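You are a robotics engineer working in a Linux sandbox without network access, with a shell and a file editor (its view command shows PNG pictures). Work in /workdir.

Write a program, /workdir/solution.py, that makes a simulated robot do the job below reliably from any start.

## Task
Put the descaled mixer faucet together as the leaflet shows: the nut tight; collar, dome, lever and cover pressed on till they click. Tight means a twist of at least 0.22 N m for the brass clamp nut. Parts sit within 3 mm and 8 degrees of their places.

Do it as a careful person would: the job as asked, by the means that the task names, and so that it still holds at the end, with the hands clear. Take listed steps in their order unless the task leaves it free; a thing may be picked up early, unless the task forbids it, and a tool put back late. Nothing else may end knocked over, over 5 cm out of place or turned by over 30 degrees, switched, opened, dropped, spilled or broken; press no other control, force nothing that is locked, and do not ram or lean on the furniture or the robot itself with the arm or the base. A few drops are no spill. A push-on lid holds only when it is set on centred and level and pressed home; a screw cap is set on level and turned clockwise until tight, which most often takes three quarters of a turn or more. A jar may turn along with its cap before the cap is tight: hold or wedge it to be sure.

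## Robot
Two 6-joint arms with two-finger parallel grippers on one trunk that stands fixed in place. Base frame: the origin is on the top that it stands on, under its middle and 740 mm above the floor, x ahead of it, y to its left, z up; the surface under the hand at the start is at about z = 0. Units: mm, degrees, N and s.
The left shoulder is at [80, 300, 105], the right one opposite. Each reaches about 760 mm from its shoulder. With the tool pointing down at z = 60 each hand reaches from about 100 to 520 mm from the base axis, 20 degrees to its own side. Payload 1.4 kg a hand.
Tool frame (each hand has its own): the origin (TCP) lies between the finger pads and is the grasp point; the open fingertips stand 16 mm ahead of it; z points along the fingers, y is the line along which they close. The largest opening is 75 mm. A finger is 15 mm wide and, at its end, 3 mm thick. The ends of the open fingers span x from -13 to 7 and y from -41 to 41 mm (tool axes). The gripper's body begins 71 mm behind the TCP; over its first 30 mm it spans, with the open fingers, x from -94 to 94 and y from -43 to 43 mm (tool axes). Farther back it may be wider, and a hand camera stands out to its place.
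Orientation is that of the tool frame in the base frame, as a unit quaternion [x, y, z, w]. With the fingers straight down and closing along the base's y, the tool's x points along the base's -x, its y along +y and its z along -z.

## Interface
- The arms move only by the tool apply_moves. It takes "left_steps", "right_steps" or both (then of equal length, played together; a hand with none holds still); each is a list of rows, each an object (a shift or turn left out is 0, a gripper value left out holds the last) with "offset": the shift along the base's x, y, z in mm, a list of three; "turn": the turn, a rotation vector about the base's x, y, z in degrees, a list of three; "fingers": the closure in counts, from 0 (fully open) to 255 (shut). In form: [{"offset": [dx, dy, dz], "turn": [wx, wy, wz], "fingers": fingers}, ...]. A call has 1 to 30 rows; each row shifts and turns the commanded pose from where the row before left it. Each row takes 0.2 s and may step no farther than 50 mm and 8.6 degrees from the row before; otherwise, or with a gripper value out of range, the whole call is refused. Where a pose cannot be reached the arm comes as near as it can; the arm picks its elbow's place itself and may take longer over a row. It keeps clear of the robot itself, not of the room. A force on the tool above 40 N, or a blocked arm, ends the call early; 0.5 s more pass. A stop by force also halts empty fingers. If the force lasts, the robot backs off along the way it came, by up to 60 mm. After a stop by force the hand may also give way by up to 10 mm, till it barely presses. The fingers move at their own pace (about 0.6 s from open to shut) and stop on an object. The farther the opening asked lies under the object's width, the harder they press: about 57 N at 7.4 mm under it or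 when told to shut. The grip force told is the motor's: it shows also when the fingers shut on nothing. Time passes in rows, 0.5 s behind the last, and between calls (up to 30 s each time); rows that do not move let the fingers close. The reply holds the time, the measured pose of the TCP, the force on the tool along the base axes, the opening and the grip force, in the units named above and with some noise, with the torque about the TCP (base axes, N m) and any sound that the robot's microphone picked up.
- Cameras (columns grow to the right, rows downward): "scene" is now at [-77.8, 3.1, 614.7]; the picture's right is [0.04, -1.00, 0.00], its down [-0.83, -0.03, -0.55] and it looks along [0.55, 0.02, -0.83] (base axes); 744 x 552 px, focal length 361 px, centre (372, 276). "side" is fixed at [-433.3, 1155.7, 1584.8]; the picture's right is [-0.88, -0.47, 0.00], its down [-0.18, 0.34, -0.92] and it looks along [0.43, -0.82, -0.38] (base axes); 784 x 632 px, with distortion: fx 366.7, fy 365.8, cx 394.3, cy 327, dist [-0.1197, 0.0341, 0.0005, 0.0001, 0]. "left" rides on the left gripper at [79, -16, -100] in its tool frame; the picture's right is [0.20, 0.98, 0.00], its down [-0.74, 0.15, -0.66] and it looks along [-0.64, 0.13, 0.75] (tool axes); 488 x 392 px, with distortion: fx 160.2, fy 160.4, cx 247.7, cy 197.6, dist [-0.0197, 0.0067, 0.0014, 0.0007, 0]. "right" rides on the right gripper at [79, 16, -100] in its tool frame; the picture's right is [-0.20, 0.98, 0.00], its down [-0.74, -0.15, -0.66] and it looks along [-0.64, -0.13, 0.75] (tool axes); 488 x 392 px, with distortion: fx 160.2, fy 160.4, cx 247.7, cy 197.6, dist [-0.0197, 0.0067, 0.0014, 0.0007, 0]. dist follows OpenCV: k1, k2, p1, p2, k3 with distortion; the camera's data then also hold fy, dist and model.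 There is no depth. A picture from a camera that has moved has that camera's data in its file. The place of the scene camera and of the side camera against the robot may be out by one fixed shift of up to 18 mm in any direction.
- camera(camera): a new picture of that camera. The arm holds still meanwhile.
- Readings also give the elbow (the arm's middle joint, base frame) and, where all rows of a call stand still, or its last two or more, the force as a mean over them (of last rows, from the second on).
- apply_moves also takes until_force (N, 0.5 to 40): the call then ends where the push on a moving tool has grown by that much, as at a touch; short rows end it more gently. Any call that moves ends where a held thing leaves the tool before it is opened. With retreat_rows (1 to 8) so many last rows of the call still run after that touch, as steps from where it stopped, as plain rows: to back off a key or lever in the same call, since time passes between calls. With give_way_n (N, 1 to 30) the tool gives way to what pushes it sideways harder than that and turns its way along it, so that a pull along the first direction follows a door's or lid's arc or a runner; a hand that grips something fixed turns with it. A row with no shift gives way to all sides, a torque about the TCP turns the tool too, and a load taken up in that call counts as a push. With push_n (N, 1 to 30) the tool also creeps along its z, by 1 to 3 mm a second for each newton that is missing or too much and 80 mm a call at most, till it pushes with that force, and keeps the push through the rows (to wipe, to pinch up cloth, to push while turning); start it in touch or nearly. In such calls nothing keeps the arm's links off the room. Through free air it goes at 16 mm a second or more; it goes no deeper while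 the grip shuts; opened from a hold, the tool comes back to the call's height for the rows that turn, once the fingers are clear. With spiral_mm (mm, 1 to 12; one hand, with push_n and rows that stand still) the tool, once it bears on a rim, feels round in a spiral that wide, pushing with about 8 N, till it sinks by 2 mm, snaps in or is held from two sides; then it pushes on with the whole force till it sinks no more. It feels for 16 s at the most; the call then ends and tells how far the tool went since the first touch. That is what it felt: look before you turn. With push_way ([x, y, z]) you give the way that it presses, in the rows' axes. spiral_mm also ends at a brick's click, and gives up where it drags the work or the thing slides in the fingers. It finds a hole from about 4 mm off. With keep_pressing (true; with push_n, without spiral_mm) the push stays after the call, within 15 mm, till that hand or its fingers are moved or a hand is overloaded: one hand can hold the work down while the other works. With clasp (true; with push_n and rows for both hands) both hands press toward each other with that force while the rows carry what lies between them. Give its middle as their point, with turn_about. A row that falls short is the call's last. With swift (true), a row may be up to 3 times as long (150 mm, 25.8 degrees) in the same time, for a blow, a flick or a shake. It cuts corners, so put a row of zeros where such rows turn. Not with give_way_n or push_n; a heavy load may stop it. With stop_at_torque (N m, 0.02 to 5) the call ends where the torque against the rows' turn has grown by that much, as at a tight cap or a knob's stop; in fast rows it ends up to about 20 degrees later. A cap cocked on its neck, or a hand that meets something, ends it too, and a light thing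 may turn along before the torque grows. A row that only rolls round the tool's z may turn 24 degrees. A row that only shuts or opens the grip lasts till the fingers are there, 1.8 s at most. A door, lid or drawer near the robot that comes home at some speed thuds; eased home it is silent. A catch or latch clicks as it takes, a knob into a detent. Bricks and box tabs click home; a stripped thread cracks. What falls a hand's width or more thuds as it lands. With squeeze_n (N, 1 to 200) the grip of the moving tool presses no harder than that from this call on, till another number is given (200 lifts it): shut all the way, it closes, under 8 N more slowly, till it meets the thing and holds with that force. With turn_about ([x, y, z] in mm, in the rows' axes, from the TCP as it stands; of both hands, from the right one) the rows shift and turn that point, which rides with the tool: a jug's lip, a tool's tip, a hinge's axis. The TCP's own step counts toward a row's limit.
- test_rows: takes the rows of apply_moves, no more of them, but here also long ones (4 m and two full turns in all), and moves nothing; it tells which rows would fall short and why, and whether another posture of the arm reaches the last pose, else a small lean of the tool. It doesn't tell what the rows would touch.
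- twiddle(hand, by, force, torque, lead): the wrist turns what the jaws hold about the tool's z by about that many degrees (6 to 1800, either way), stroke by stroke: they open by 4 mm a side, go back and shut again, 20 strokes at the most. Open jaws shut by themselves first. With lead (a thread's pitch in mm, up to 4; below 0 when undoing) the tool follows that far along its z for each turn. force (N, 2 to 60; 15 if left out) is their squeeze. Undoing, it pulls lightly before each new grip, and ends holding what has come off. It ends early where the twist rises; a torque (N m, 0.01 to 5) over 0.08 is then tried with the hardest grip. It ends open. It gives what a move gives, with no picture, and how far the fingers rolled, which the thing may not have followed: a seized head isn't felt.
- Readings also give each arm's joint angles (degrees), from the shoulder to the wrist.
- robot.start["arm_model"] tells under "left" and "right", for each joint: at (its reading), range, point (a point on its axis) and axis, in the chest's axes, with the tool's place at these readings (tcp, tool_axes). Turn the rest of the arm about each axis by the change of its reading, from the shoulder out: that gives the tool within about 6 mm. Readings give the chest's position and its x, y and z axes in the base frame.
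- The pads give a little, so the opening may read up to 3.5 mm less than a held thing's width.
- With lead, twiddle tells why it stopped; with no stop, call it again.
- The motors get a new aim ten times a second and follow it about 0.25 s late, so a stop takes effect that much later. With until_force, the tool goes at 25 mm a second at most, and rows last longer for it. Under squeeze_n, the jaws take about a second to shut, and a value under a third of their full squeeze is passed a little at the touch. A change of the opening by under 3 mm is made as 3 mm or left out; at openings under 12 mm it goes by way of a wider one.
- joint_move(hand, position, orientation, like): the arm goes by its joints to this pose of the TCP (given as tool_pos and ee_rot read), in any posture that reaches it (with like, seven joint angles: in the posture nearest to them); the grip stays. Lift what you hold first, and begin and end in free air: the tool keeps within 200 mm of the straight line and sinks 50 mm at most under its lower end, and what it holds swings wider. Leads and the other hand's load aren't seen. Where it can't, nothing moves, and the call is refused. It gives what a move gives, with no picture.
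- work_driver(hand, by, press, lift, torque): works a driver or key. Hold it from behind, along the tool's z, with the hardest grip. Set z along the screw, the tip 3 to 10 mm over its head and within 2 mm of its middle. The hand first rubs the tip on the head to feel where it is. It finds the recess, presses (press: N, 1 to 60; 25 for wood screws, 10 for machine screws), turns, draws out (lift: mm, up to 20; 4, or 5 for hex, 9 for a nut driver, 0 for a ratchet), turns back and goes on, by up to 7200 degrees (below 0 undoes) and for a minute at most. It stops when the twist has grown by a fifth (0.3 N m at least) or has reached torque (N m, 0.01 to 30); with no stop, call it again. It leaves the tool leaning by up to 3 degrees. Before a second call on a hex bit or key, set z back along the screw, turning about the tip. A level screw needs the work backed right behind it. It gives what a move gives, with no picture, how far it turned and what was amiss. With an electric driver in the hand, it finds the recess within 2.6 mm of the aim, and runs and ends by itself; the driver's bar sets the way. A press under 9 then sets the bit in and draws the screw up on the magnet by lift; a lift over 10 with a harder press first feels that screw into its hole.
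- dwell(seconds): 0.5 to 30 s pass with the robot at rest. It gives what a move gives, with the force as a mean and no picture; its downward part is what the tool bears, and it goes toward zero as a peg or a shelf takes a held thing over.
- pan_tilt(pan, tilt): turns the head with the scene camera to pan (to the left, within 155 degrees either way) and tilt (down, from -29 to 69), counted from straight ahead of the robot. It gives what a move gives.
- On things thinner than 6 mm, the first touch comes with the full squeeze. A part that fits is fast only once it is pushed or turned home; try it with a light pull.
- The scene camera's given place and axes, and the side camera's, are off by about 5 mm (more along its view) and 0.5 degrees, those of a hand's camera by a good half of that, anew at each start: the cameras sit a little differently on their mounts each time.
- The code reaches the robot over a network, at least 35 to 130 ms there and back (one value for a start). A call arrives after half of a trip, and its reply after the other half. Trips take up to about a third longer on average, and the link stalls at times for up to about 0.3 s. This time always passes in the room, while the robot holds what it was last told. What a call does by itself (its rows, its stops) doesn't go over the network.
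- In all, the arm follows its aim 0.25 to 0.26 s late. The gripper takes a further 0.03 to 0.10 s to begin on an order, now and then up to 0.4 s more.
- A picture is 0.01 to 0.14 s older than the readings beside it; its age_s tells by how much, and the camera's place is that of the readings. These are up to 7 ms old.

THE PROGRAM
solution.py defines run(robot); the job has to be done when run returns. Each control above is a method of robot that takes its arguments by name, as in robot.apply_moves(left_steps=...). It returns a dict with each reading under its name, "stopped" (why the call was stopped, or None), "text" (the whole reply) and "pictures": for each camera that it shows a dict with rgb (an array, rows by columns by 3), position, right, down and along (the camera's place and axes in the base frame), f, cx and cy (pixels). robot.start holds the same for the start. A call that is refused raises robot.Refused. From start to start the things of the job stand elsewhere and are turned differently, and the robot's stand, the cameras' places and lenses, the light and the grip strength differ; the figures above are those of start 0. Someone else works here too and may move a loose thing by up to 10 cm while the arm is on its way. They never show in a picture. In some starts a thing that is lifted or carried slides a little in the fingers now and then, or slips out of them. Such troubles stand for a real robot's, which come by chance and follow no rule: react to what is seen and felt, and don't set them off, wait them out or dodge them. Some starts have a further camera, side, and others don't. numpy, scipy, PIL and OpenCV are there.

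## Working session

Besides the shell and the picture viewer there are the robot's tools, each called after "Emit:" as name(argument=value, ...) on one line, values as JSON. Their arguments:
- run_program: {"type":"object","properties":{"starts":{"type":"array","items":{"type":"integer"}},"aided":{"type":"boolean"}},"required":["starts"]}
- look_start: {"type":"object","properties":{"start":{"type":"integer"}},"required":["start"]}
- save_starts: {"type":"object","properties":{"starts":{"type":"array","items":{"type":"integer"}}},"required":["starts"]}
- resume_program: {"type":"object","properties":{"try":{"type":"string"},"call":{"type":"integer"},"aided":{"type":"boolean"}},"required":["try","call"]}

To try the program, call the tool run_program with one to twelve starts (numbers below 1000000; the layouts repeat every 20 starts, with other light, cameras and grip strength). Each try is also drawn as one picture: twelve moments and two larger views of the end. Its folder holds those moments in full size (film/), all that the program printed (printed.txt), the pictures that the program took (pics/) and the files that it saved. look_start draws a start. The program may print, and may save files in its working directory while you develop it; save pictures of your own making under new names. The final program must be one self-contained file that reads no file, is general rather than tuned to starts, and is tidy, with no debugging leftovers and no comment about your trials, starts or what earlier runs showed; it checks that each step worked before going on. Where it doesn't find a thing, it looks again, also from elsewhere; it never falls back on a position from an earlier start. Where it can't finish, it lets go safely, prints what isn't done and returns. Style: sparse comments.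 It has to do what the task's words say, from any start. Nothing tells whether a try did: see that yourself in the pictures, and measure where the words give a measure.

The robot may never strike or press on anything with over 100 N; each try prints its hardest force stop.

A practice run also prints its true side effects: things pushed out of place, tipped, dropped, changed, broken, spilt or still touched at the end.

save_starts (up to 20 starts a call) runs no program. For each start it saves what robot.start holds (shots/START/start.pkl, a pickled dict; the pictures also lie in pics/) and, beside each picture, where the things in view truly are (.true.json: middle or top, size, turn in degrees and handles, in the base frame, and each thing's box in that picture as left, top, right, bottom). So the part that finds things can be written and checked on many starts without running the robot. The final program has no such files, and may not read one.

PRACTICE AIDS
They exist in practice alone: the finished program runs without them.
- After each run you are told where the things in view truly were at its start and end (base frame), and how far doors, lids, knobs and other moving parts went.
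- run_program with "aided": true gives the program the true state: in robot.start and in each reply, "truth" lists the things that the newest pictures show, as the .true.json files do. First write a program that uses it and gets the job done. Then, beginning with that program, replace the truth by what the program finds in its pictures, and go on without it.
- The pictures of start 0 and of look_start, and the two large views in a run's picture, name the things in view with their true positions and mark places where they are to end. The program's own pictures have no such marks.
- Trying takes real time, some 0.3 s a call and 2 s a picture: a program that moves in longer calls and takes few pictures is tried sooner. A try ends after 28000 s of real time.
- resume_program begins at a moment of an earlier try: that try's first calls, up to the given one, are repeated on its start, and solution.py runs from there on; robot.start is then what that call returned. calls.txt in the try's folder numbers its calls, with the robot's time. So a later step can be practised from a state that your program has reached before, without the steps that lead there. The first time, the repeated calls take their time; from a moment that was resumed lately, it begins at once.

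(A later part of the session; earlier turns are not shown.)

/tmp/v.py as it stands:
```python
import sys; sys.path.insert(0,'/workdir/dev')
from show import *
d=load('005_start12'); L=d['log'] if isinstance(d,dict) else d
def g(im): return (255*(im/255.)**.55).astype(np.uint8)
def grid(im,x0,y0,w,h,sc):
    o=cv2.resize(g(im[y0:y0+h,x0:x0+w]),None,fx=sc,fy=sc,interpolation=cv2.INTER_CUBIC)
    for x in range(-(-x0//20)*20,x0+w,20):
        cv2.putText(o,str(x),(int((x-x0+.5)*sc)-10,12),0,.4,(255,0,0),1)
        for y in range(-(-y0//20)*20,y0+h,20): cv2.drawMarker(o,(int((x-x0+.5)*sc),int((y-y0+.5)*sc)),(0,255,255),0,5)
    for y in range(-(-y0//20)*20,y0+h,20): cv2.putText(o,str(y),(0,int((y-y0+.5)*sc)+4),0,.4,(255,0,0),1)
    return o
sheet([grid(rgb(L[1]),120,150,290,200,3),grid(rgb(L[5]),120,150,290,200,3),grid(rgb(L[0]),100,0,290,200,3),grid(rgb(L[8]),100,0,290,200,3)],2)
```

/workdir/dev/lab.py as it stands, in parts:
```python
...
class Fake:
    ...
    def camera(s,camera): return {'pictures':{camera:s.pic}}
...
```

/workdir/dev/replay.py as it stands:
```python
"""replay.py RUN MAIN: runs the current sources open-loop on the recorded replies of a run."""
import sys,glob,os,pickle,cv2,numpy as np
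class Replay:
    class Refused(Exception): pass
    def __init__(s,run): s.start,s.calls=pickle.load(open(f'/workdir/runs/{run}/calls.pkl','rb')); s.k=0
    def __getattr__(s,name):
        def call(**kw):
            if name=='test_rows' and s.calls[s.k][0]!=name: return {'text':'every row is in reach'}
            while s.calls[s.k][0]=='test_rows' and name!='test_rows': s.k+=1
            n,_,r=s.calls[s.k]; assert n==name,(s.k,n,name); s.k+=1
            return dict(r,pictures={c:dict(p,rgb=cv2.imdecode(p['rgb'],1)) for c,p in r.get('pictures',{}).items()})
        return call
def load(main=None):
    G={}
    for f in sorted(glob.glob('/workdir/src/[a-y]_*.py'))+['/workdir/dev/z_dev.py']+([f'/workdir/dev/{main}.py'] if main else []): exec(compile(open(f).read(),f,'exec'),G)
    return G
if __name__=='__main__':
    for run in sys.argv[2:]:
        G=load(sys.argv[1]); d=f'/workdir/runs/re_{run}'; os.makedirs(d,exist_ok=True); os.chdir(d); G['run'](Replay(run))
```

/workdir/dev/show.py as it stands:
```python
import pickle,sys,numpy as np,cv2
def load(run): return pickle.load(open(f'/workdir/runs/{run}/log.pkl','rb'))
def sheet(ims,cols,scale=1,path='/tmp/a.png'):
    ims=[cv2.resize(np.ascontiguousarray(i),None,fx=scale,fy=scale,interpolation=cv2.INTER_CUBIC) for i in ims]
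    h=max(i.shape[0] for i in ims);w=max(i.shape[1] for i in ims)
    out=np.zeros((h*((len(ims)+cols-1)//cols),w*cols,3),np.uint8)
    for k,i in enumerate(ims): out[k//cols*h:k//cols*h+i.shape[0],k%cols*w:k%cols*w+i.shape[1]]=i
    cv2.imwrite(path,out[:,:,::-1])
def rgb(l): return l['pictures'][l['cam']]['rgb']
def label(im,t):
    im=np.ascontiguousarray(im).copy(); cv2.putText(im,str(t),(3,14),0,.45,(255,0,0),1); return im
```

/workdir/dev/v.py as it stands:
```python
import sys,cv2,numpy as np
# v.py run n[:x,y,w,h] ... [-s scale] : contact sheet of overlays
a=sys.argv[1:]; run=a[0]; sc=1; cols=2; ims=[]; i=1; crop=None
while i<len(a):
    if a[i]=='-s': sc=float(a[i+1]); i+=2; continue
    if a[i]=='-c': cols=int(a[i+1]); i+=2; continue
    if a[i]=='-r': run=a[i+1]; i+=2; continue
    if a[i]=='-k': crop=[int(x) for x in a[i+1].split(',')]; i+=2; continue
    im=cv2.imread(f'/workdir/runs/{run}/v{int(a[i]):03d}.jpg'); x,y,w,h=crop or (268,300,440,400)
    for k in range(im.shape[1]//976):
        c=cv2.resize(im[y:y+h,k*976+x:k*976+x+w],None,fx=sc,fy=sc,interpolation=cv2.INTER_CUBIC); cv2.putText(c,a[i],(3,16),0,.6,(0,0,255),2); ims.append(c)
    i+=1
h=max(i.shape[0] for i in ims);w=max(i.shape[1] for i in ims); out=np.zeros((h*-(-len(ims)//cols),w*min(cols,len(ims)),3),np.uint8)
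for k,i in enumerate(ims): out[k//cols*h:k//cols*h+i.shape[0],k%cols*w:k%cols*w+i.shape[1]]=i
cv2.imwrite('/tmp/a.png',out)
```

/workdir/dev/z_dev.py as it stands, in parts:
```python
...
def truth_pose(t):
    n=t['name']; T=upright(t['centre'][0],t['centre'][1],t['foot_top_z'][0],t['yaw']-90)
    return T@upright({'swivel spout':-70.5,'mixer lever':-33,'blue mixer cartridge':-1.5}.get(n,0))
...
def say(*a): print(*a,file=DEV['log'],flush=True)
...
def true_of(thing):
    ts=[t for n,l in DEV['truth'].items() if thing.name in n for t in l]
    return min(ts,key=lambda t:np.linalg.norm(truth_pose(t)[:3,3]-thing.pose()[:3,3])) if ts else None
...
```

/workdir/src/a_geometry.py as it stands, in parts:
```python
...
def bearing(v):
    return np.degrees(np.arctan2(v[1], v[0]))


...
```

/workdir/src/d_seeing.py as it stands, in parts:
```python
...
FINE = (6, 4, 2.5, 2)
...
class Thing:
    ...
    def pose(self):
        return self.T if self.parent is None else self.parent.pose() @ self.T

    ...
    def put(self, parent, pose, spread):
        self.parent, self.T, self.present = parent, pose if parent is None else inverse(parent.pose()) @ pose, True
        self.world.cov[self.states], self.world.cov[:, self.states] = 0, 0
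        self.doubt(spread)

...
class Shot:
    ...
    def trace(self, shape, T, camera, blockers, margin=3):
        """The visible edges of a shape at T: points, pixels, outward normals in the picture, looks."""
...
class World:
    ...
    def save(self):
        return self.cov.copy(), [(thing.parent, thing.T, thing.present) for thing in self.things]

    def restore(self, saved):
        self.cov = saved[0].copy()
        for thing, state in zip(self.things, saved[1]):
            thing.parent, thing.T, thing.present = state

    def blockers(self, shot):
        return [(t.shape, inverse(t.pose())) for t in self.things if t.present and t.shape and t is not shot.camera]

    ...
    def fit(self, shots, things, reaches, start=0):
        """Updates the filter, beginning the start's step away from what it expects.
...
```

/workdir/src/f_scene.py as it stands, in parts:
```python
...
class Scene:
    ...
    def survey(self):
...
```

```bash
cd /workdir && for s in 3 5 12; do cut -c1-300 runs/012_start$s/log.txt; done
```

```text
[6] overview | body.73(8,2,0,1) yell.60(15,3,0,2) oran.59(15,-8,0,0) #1 joints=[-0.  -0.3 -0.2 -2.   0.1  0.1]
[10] overview | body.00 oran.65(6,19,0,3) #2 joints=[-1.5  0.1 -0.3  1.6  2.3 -0.9]
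[14] tray | body.00 yell.65(14,10,0,5) WR.90(8,14,0) BR.94(8,8,-1) BR.82(19,14,-2) WR.89(20,9,0) coll.62(9,2,2) cart.65(15,3,0,1) nut.83(20,4,-1) #3 joints=[ 1.9 -0.7  0.1 -1.8 -0.3 -0.6]
[18] tray | body.68(-3,11,0,4) yell.62(15,12,0,4) WR.83(9,16,2) BR.86(9,10,0) BR.84(18,17,-1) WR.88(19,12,1) coll.62(10,5,3) cart.55(16,5,-1,4) nut.76(20,8,1) #4 joints=[ 2.3 -0.5 -0.  -2.  -0.2 -0. ]
[22] tray | body.00 yell.61(11,13,0,4) WR.84(7,16,2) BR.89(8,11,0) BR.87(17,17,-1) WR.87(18,13,2) coll.60(9,6,3) cart.62(14,4,-1,5) nut.78(19,8,1) #5 joints=[ 2.4 -0.6  0.1 -2.   0.   0.3]
[26] tray | body.00 oran.63(1,25,0,3) spou.45(1,30,-1,6) dome.46(3,168,0) leve.58(4,23,-1,4) cove.93(7,19,0) #6 joints=[-3.5 -0.5 -0.1  2.5  1.9 -2.7]
[30] tray | body.00 oran.62(2,24,0,3) leve.49(5,24,1,3) cove.89(8,20,1) #7 joints=[-3.6 -0.3  0.1  2.1  1.6 -3.1]
[34] tray | body.00 oran.69(2,25,0,3) spou.46(-1,28,3,6) leve.48(4,23,2,4) cove.89(7,20,2) #8 joints=[-2.9 -0.2 -0.2  2.3  2.1 -2.4]
wall 82 cpu 30
[6] overview | body.52(-10,9,0,2) yell.64(-1,6,0,2) #1 joints=[ 0.2  0.7  0.6  0.2 -0.5 -0.2]
[10] overview | body.77(8,0,0,-1) yell.60(2,0,0,-1) oran.75(44,2,0,-2) #2 joints=[-0.1 -0.7 -0.3 -2.9  0.3 -0.8]
[14] tray | body.74(5,-3,0,-2) yell.66(-3,-3,0,-2) WR.91(1,-5,0) BR.80(-4,-6,-1) BR.78(-1,-4,-1) WR.87(-3,-4,-1) coll.66(-2,-3,2) cart.43(-4,-2,0,102) nut.67(-5,-1,0) #3 joints=[-1.2  0.1  0.9  0.9  0.3  1.4]
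[18] tray | body.65(4,-4,0,-2) yell.64(-5,-4,0,-2) WR.90(-1,-7,1) BR.87(-5,-8,-2) BR.76(-2,-5,-1) WR.87(-5,-5,0) coll.62(-3,-3,1) nut.44(-6,-2,0) #4 joints=[-1.2 -0.4  1.   1.2  0.5  1.5]
[22] tray | body.71(4,-6,0,-2) yell.66(-6,-5,0,-2) WR.88(-2,-8,1) BR.81(-6,-9,-2) BR.90(-3,-6,-1) WR.87(-6,-6,0) coll.61(-4,-4,1) cart.51(-6,-3,1,97) nut.72(-7,-3,0) #5 joints=[-1.4 -0.7  1.1  1.4  0.6  1.4]
[26] tray | body.76(6,-8,0,-2) oran.57(47,-6,0,-3) spou.56(22,-8,0,-1) leve.62(18,-5,-3,-3) cove.95(13,-3,0) #6 joints=[ 2.2 -0.1 -0.5 -3.4  0.8  0.3]
[27] tray | body.75(6,-9,0,-2) oran.58(47,-6,0,-3) spou.55(23,-8,1,-1) dome.51(15,-10,0) leve.63(19,-5,-3,-3) cove.93(13,-3,0) #7 joints=[ 2.2 -0.1 -0.6 -3.4  0.8  0.2]
[28] tray | body.75(7,-9,0,-2) oran.58(47,-6,0,-3) spou.58(23,-8,1,-1) dome.50(15,-10,1) leve.63(19,-5,-3,-3) cove.94(14,-3,1) #8 joints=[ 2.2 -0.  -0.6 -3.4  0.8  0.2]
wall 71 cpu 29
[6] overview | body.84(-9,6,0,3) yell.71(1,6,0,3) #1 joints=[ 0.  -0.1  0.1 -0.5 -0.1 -0.4]
[10] overview | body.80(0,-3,0,2) yell.53(4,5,0,1) oran.77(-10,-2,0,1) #2 joints=[ 1.8 -0.2 -0.   1.9  0.1 -1.9]
[14] tray | body.00 yell.73(5,4,0,1) WR.93(6,7,0) BR.92(5,4,-1) BR.86(8,6,-1) WR.90(8,4,-1) coll.69(3,0,3) cart.59(5,2,0,96) nut.74(7,2,0) #3 joints=[-0.1  0.2  0.1 -0.8  0.3  0.9]
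[18] tray | body.79(-1,-5,0,2) yell.68(2,0,0,1) WR.84(6,4,-2) BR.73(5,2,-3) BR.82(8,2,-4) WR.83(7,1,-1) coll.68(2,-2,1) cart.45(4,-1,1,97) nut.62(5,-1,0) #4 joints=[-0.2 -0.2  0.3 -0.6  0.6  0.7]
[22] tray | body.75(-1,-2,0,2) yell.72(3,1,0,1) WR.85(4,3,1) BR.88(3,1,-1) BR.87(7,2,-2) WR.89(7,1,0) coll.66(3,-2,1) cart.58(4,-1,1,97) nut.78(5,-1,0) #5 joints=[-0.4 -0.3  0.4 -0.8  0.4  0.5]
[26] tray | body.74(-1,-1,0,2) oran.77(-12,0,0,2) spou.62(-9,3,0,3) dome.52(-9,141,0) leve.68(-8,-2,-2,2) cove.97(-8,-4,0) #6 joints=[ 1.5 -0.5  0.1  2.1  0.  -2.2]
[30] tray | body.74(-1,-1,0,2) oran.78(-11,0,0,1) spou.64(-9,3,0,3) dome.50(-10,141,2) leve.70(-8,-2,-2,1) cove.95(-8,-4,0) #7 joints=[ 1.3 -0.5  0.1  2.  -0.2 -2.3]
[34] tray | body.79(0,-2,0,2) oran.79(-9,-1,0,1) spou.59(-6,2,0,3) leve.55(-6,-2,-2,1) cove.93(-6,-4,-1) #8 joints=[ 1.2 -0.3 -0.   1.7 -0.2 -2.7]
wall 75 cpu 29
```

```bash
cd /workdir/dev && python v.py 012_start3 -c 3 -s 0.5 -k 0,0,976,784 2 6 7 -r 012_start5 2 6 3 -r 012_start12 2 6 3
```

```text
(no output)
```

View /tmp/a.png

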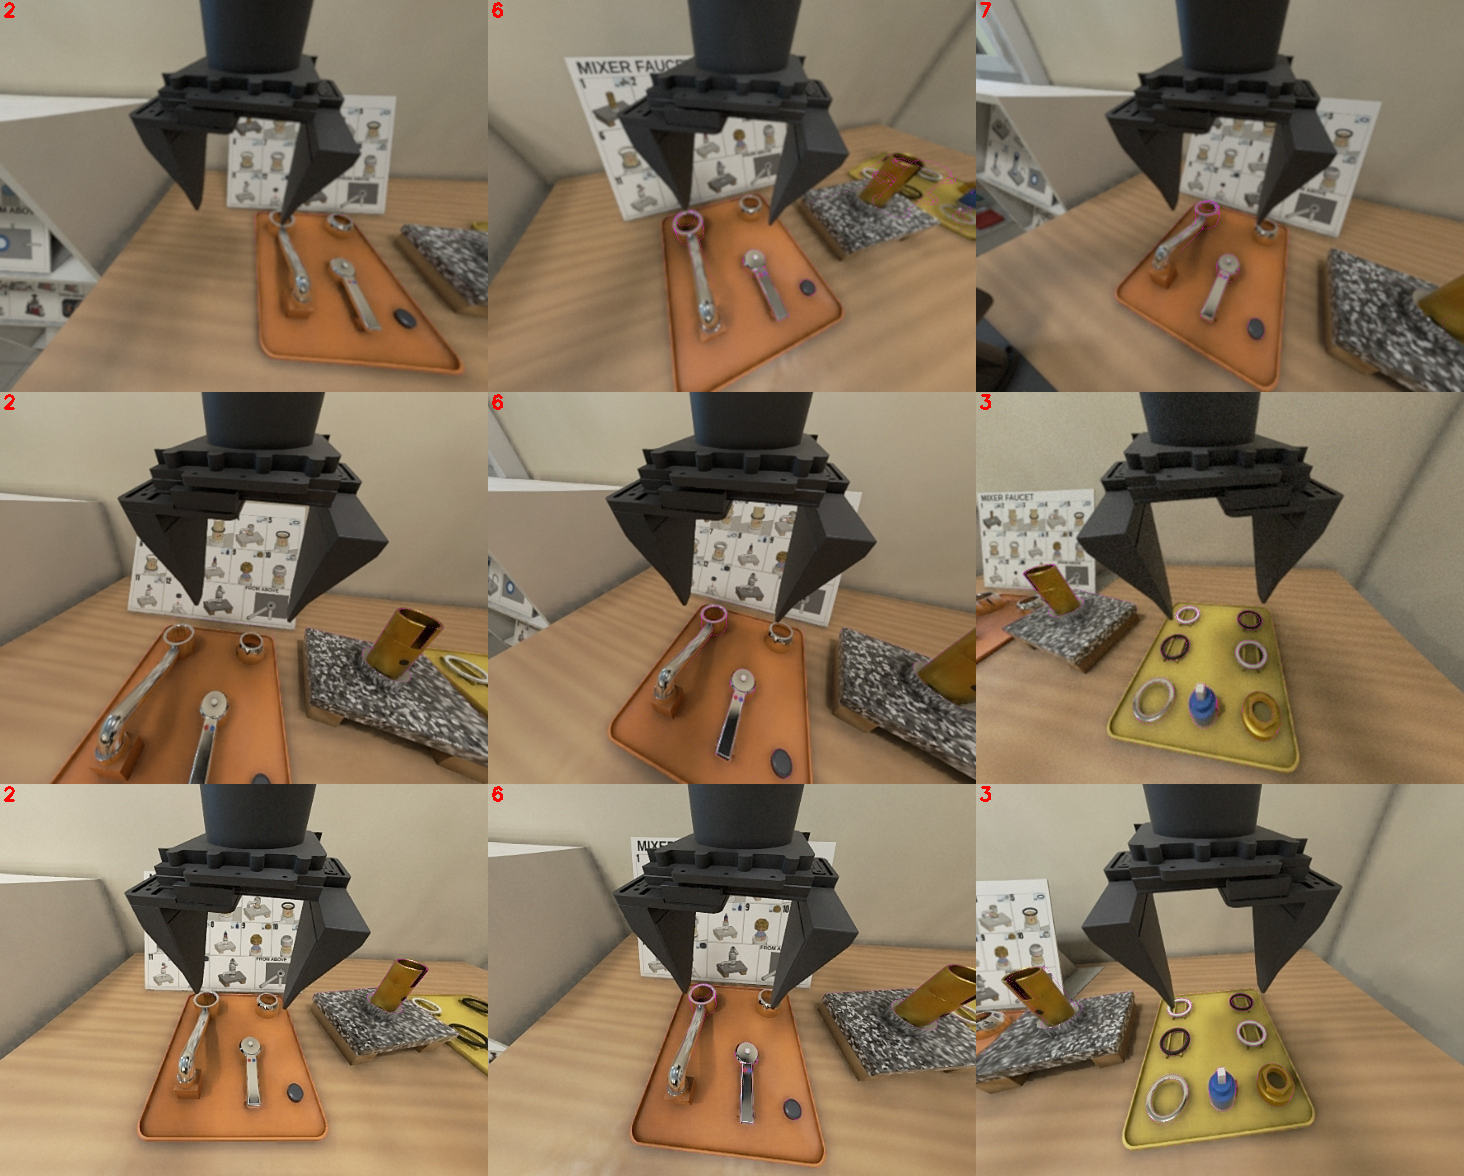

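```bash
cd /workdir/dev && cat > dbg1.py <<'E'
_m=World.match
def match(self,shots,things,floor,guesses=(),reaches=FINE,mover=None,anew=None):
    t=things[0]
    if anew is not None and any(w in t.name for w in os.environ['WATCH'].split(',')):
        say('  cands',t.name,'true',truth_pose(true_of(t))[:3,3],bearing(truth_pose(true_of(t))[:3,0]).round())
        for g in guesses:
            b=self.save(); t.put(None,g,anew); m,s=self.fit(shots,things,reaches); n=len(shots[0].trace(t.shape,t.pose(),shots[0].camera.pose(),self.blockers(shots[0]))[0]); say('     ',g[:3,3],bearing(g[:3,0]).round(),'->',t.pose()[:3,3],bearing(t.pose()[:3,0]).round(),round(m,2),round(s),n); self.restore(b)
    return _m(self,shots,things,floor,guesses,reaches,mover,anew)
World.match=match
def main(job): job.survey()
E
export OMP_NUM_THREADS=1 OPENBLAS_NUM_THREADS=1; (WATCH=dome python replay.py dbg1 012_start12 & WATCH=orange python replay.py dbg1 012_start5; wait); grep -A5 -m2 cands ../runs/re_012_start12/log.txt | cut -c1-150;  grep -A6 cands ../runs/re_012_start5/log.txt | cut -c1-150 | head -24; python v.py 012_start12 -c 3 -s 2.2 -k 380,390,210,130 6 7 8 -r 012_start3 6 7 -k 330,520,210,130 -r 012_start12 3
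```

```text
  cands dome true [401. 210.   4.] -180.0
      [408.  361.4   4. ] 180.0 -> [392.1 350.9   4.4] 180.0 0.52 1 45
      [346.7 367.4   4. ] 180.0 -> [345.9 366.9   3.5] -180.0 0.16 0 93
      [405.  208.8   4. ] 180.0 -> [396.8 203.6   3.9] -180.0 0.29 0 91
      [392.3 211.8   4. ] 180.0 -> [392.8 210.9   4. ] 180.0 0.38 0 101
[26] tray | body.74(-1,-1,0,2) oran.77(-12,0,0,2) spou.62(-9,3,0,3) dome.52(-9,141,0) leve.68(-8,-2,-2,2) cove.97(-8,-4,0) #6 joints=[ 1.5 -0.5  0.1  
  cands dome true [401. 210.   4.] -180.0
      [405.  211.8   4. ] 180.0 -> [394.1 210.7   3.9] 180.0 0.47 1 113
      [395.3 208.8   4. ] 180.0 -> [393.4 210.4   4.3] 180.0 0.5 1 113
      [346.7 367.4   4. ] 180.0 -> [347.9 369.2   3. ] 180.0 0.24 1 96
      [408.  413.1   4. ] 180.0 -> [406.5 421.4   3.9] 180.0 0.24 0 84
[30] tray | body.74(-1,-1,0,2) oran.78(-11,0,0,1) spou.64(-9,3,0,3) dome.50(-10,141,2) leve.70(-8,-2,-2,1) cove.95(-8,-4,0) #7 joints=[ 1.3 -0.5  0.1 
  cands orange tray true [264. 328.   0.] -180.0
      [246. 108.   0.] -100.0 -> [246.9 103.7  -0. ] -95.0 0.28 0 22
      [234.  96.   0.] 170.0 -> [225.5  93.6  -0. ] 171.0 0.27 0 18
      [234. 120.   0.] -110.0 -> [220.3 111.2  -0. ] -102.0 0.28 1 16
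      [222. 108.   0.] 160.0 -> [224.7  93.8  -0. ] 172.0 0.24 2 18
      [246. 108.   0.] 90.0 -> [244.8 103.8  -0. ] 85.0 0.29 0 22
      [ 270. -456.    0.] 180.0 -> [ 279.1 -462.4   -0. ] -179.0 0.34 2 85
--
  cands orange tray true [264. 328.   0.] -180.0
      [306. 336.   0.] 180.0 -> [307.5 330.8  -0. ] 178.0 0.75 1 81
      [306. 280.   0.] 170.0 -> [300.8 280.3  -0. ] 169.0 0.23 0 65
      [306. 324.   0.] 170.0 -> [307.9 330.5  -0. ] 178.0 0.75 2 81
      [318. 280.   0.] 90.0 -> [321.4 275.2  -0. ] 88.0 0.36 0 84
      [318. 348.   0.] 90.0 -> [321.8 345.5   0. ] 88.0 0.39 0 112
      [306. 268.   0.] 180.0 -> [300.7 280.1  -0. ] 169.0 0.23 1 65
--
  cands orange tray true [264. 328.   0.] -180.0
      [274.  322.6   0. ] 177.0 -> [279.6 321.3   0. ] 178.0 0.73 1 89
      [298.  262.6   0. ] 167.0 -> [309.3 268.5   0. ] 172.0 0.22 1 76
      [322.  334.6   0. ] 87.0 -> [324.2 336.2  -0. ] 88.0 0.37 0 103
      [286.  310.6   0. ] -173.0 -> [279.6 321.3   0. ] 178.0 0.72 2 89
      [298.  250.6   0. ] -103.0 -> [308.2 253.8   0. ] -102.0 0.25 0 74
      [298.  298.6   0. ] -163.0 -> [300.7 299.8  -0. ] -166.0 0.16 0 94
--
```

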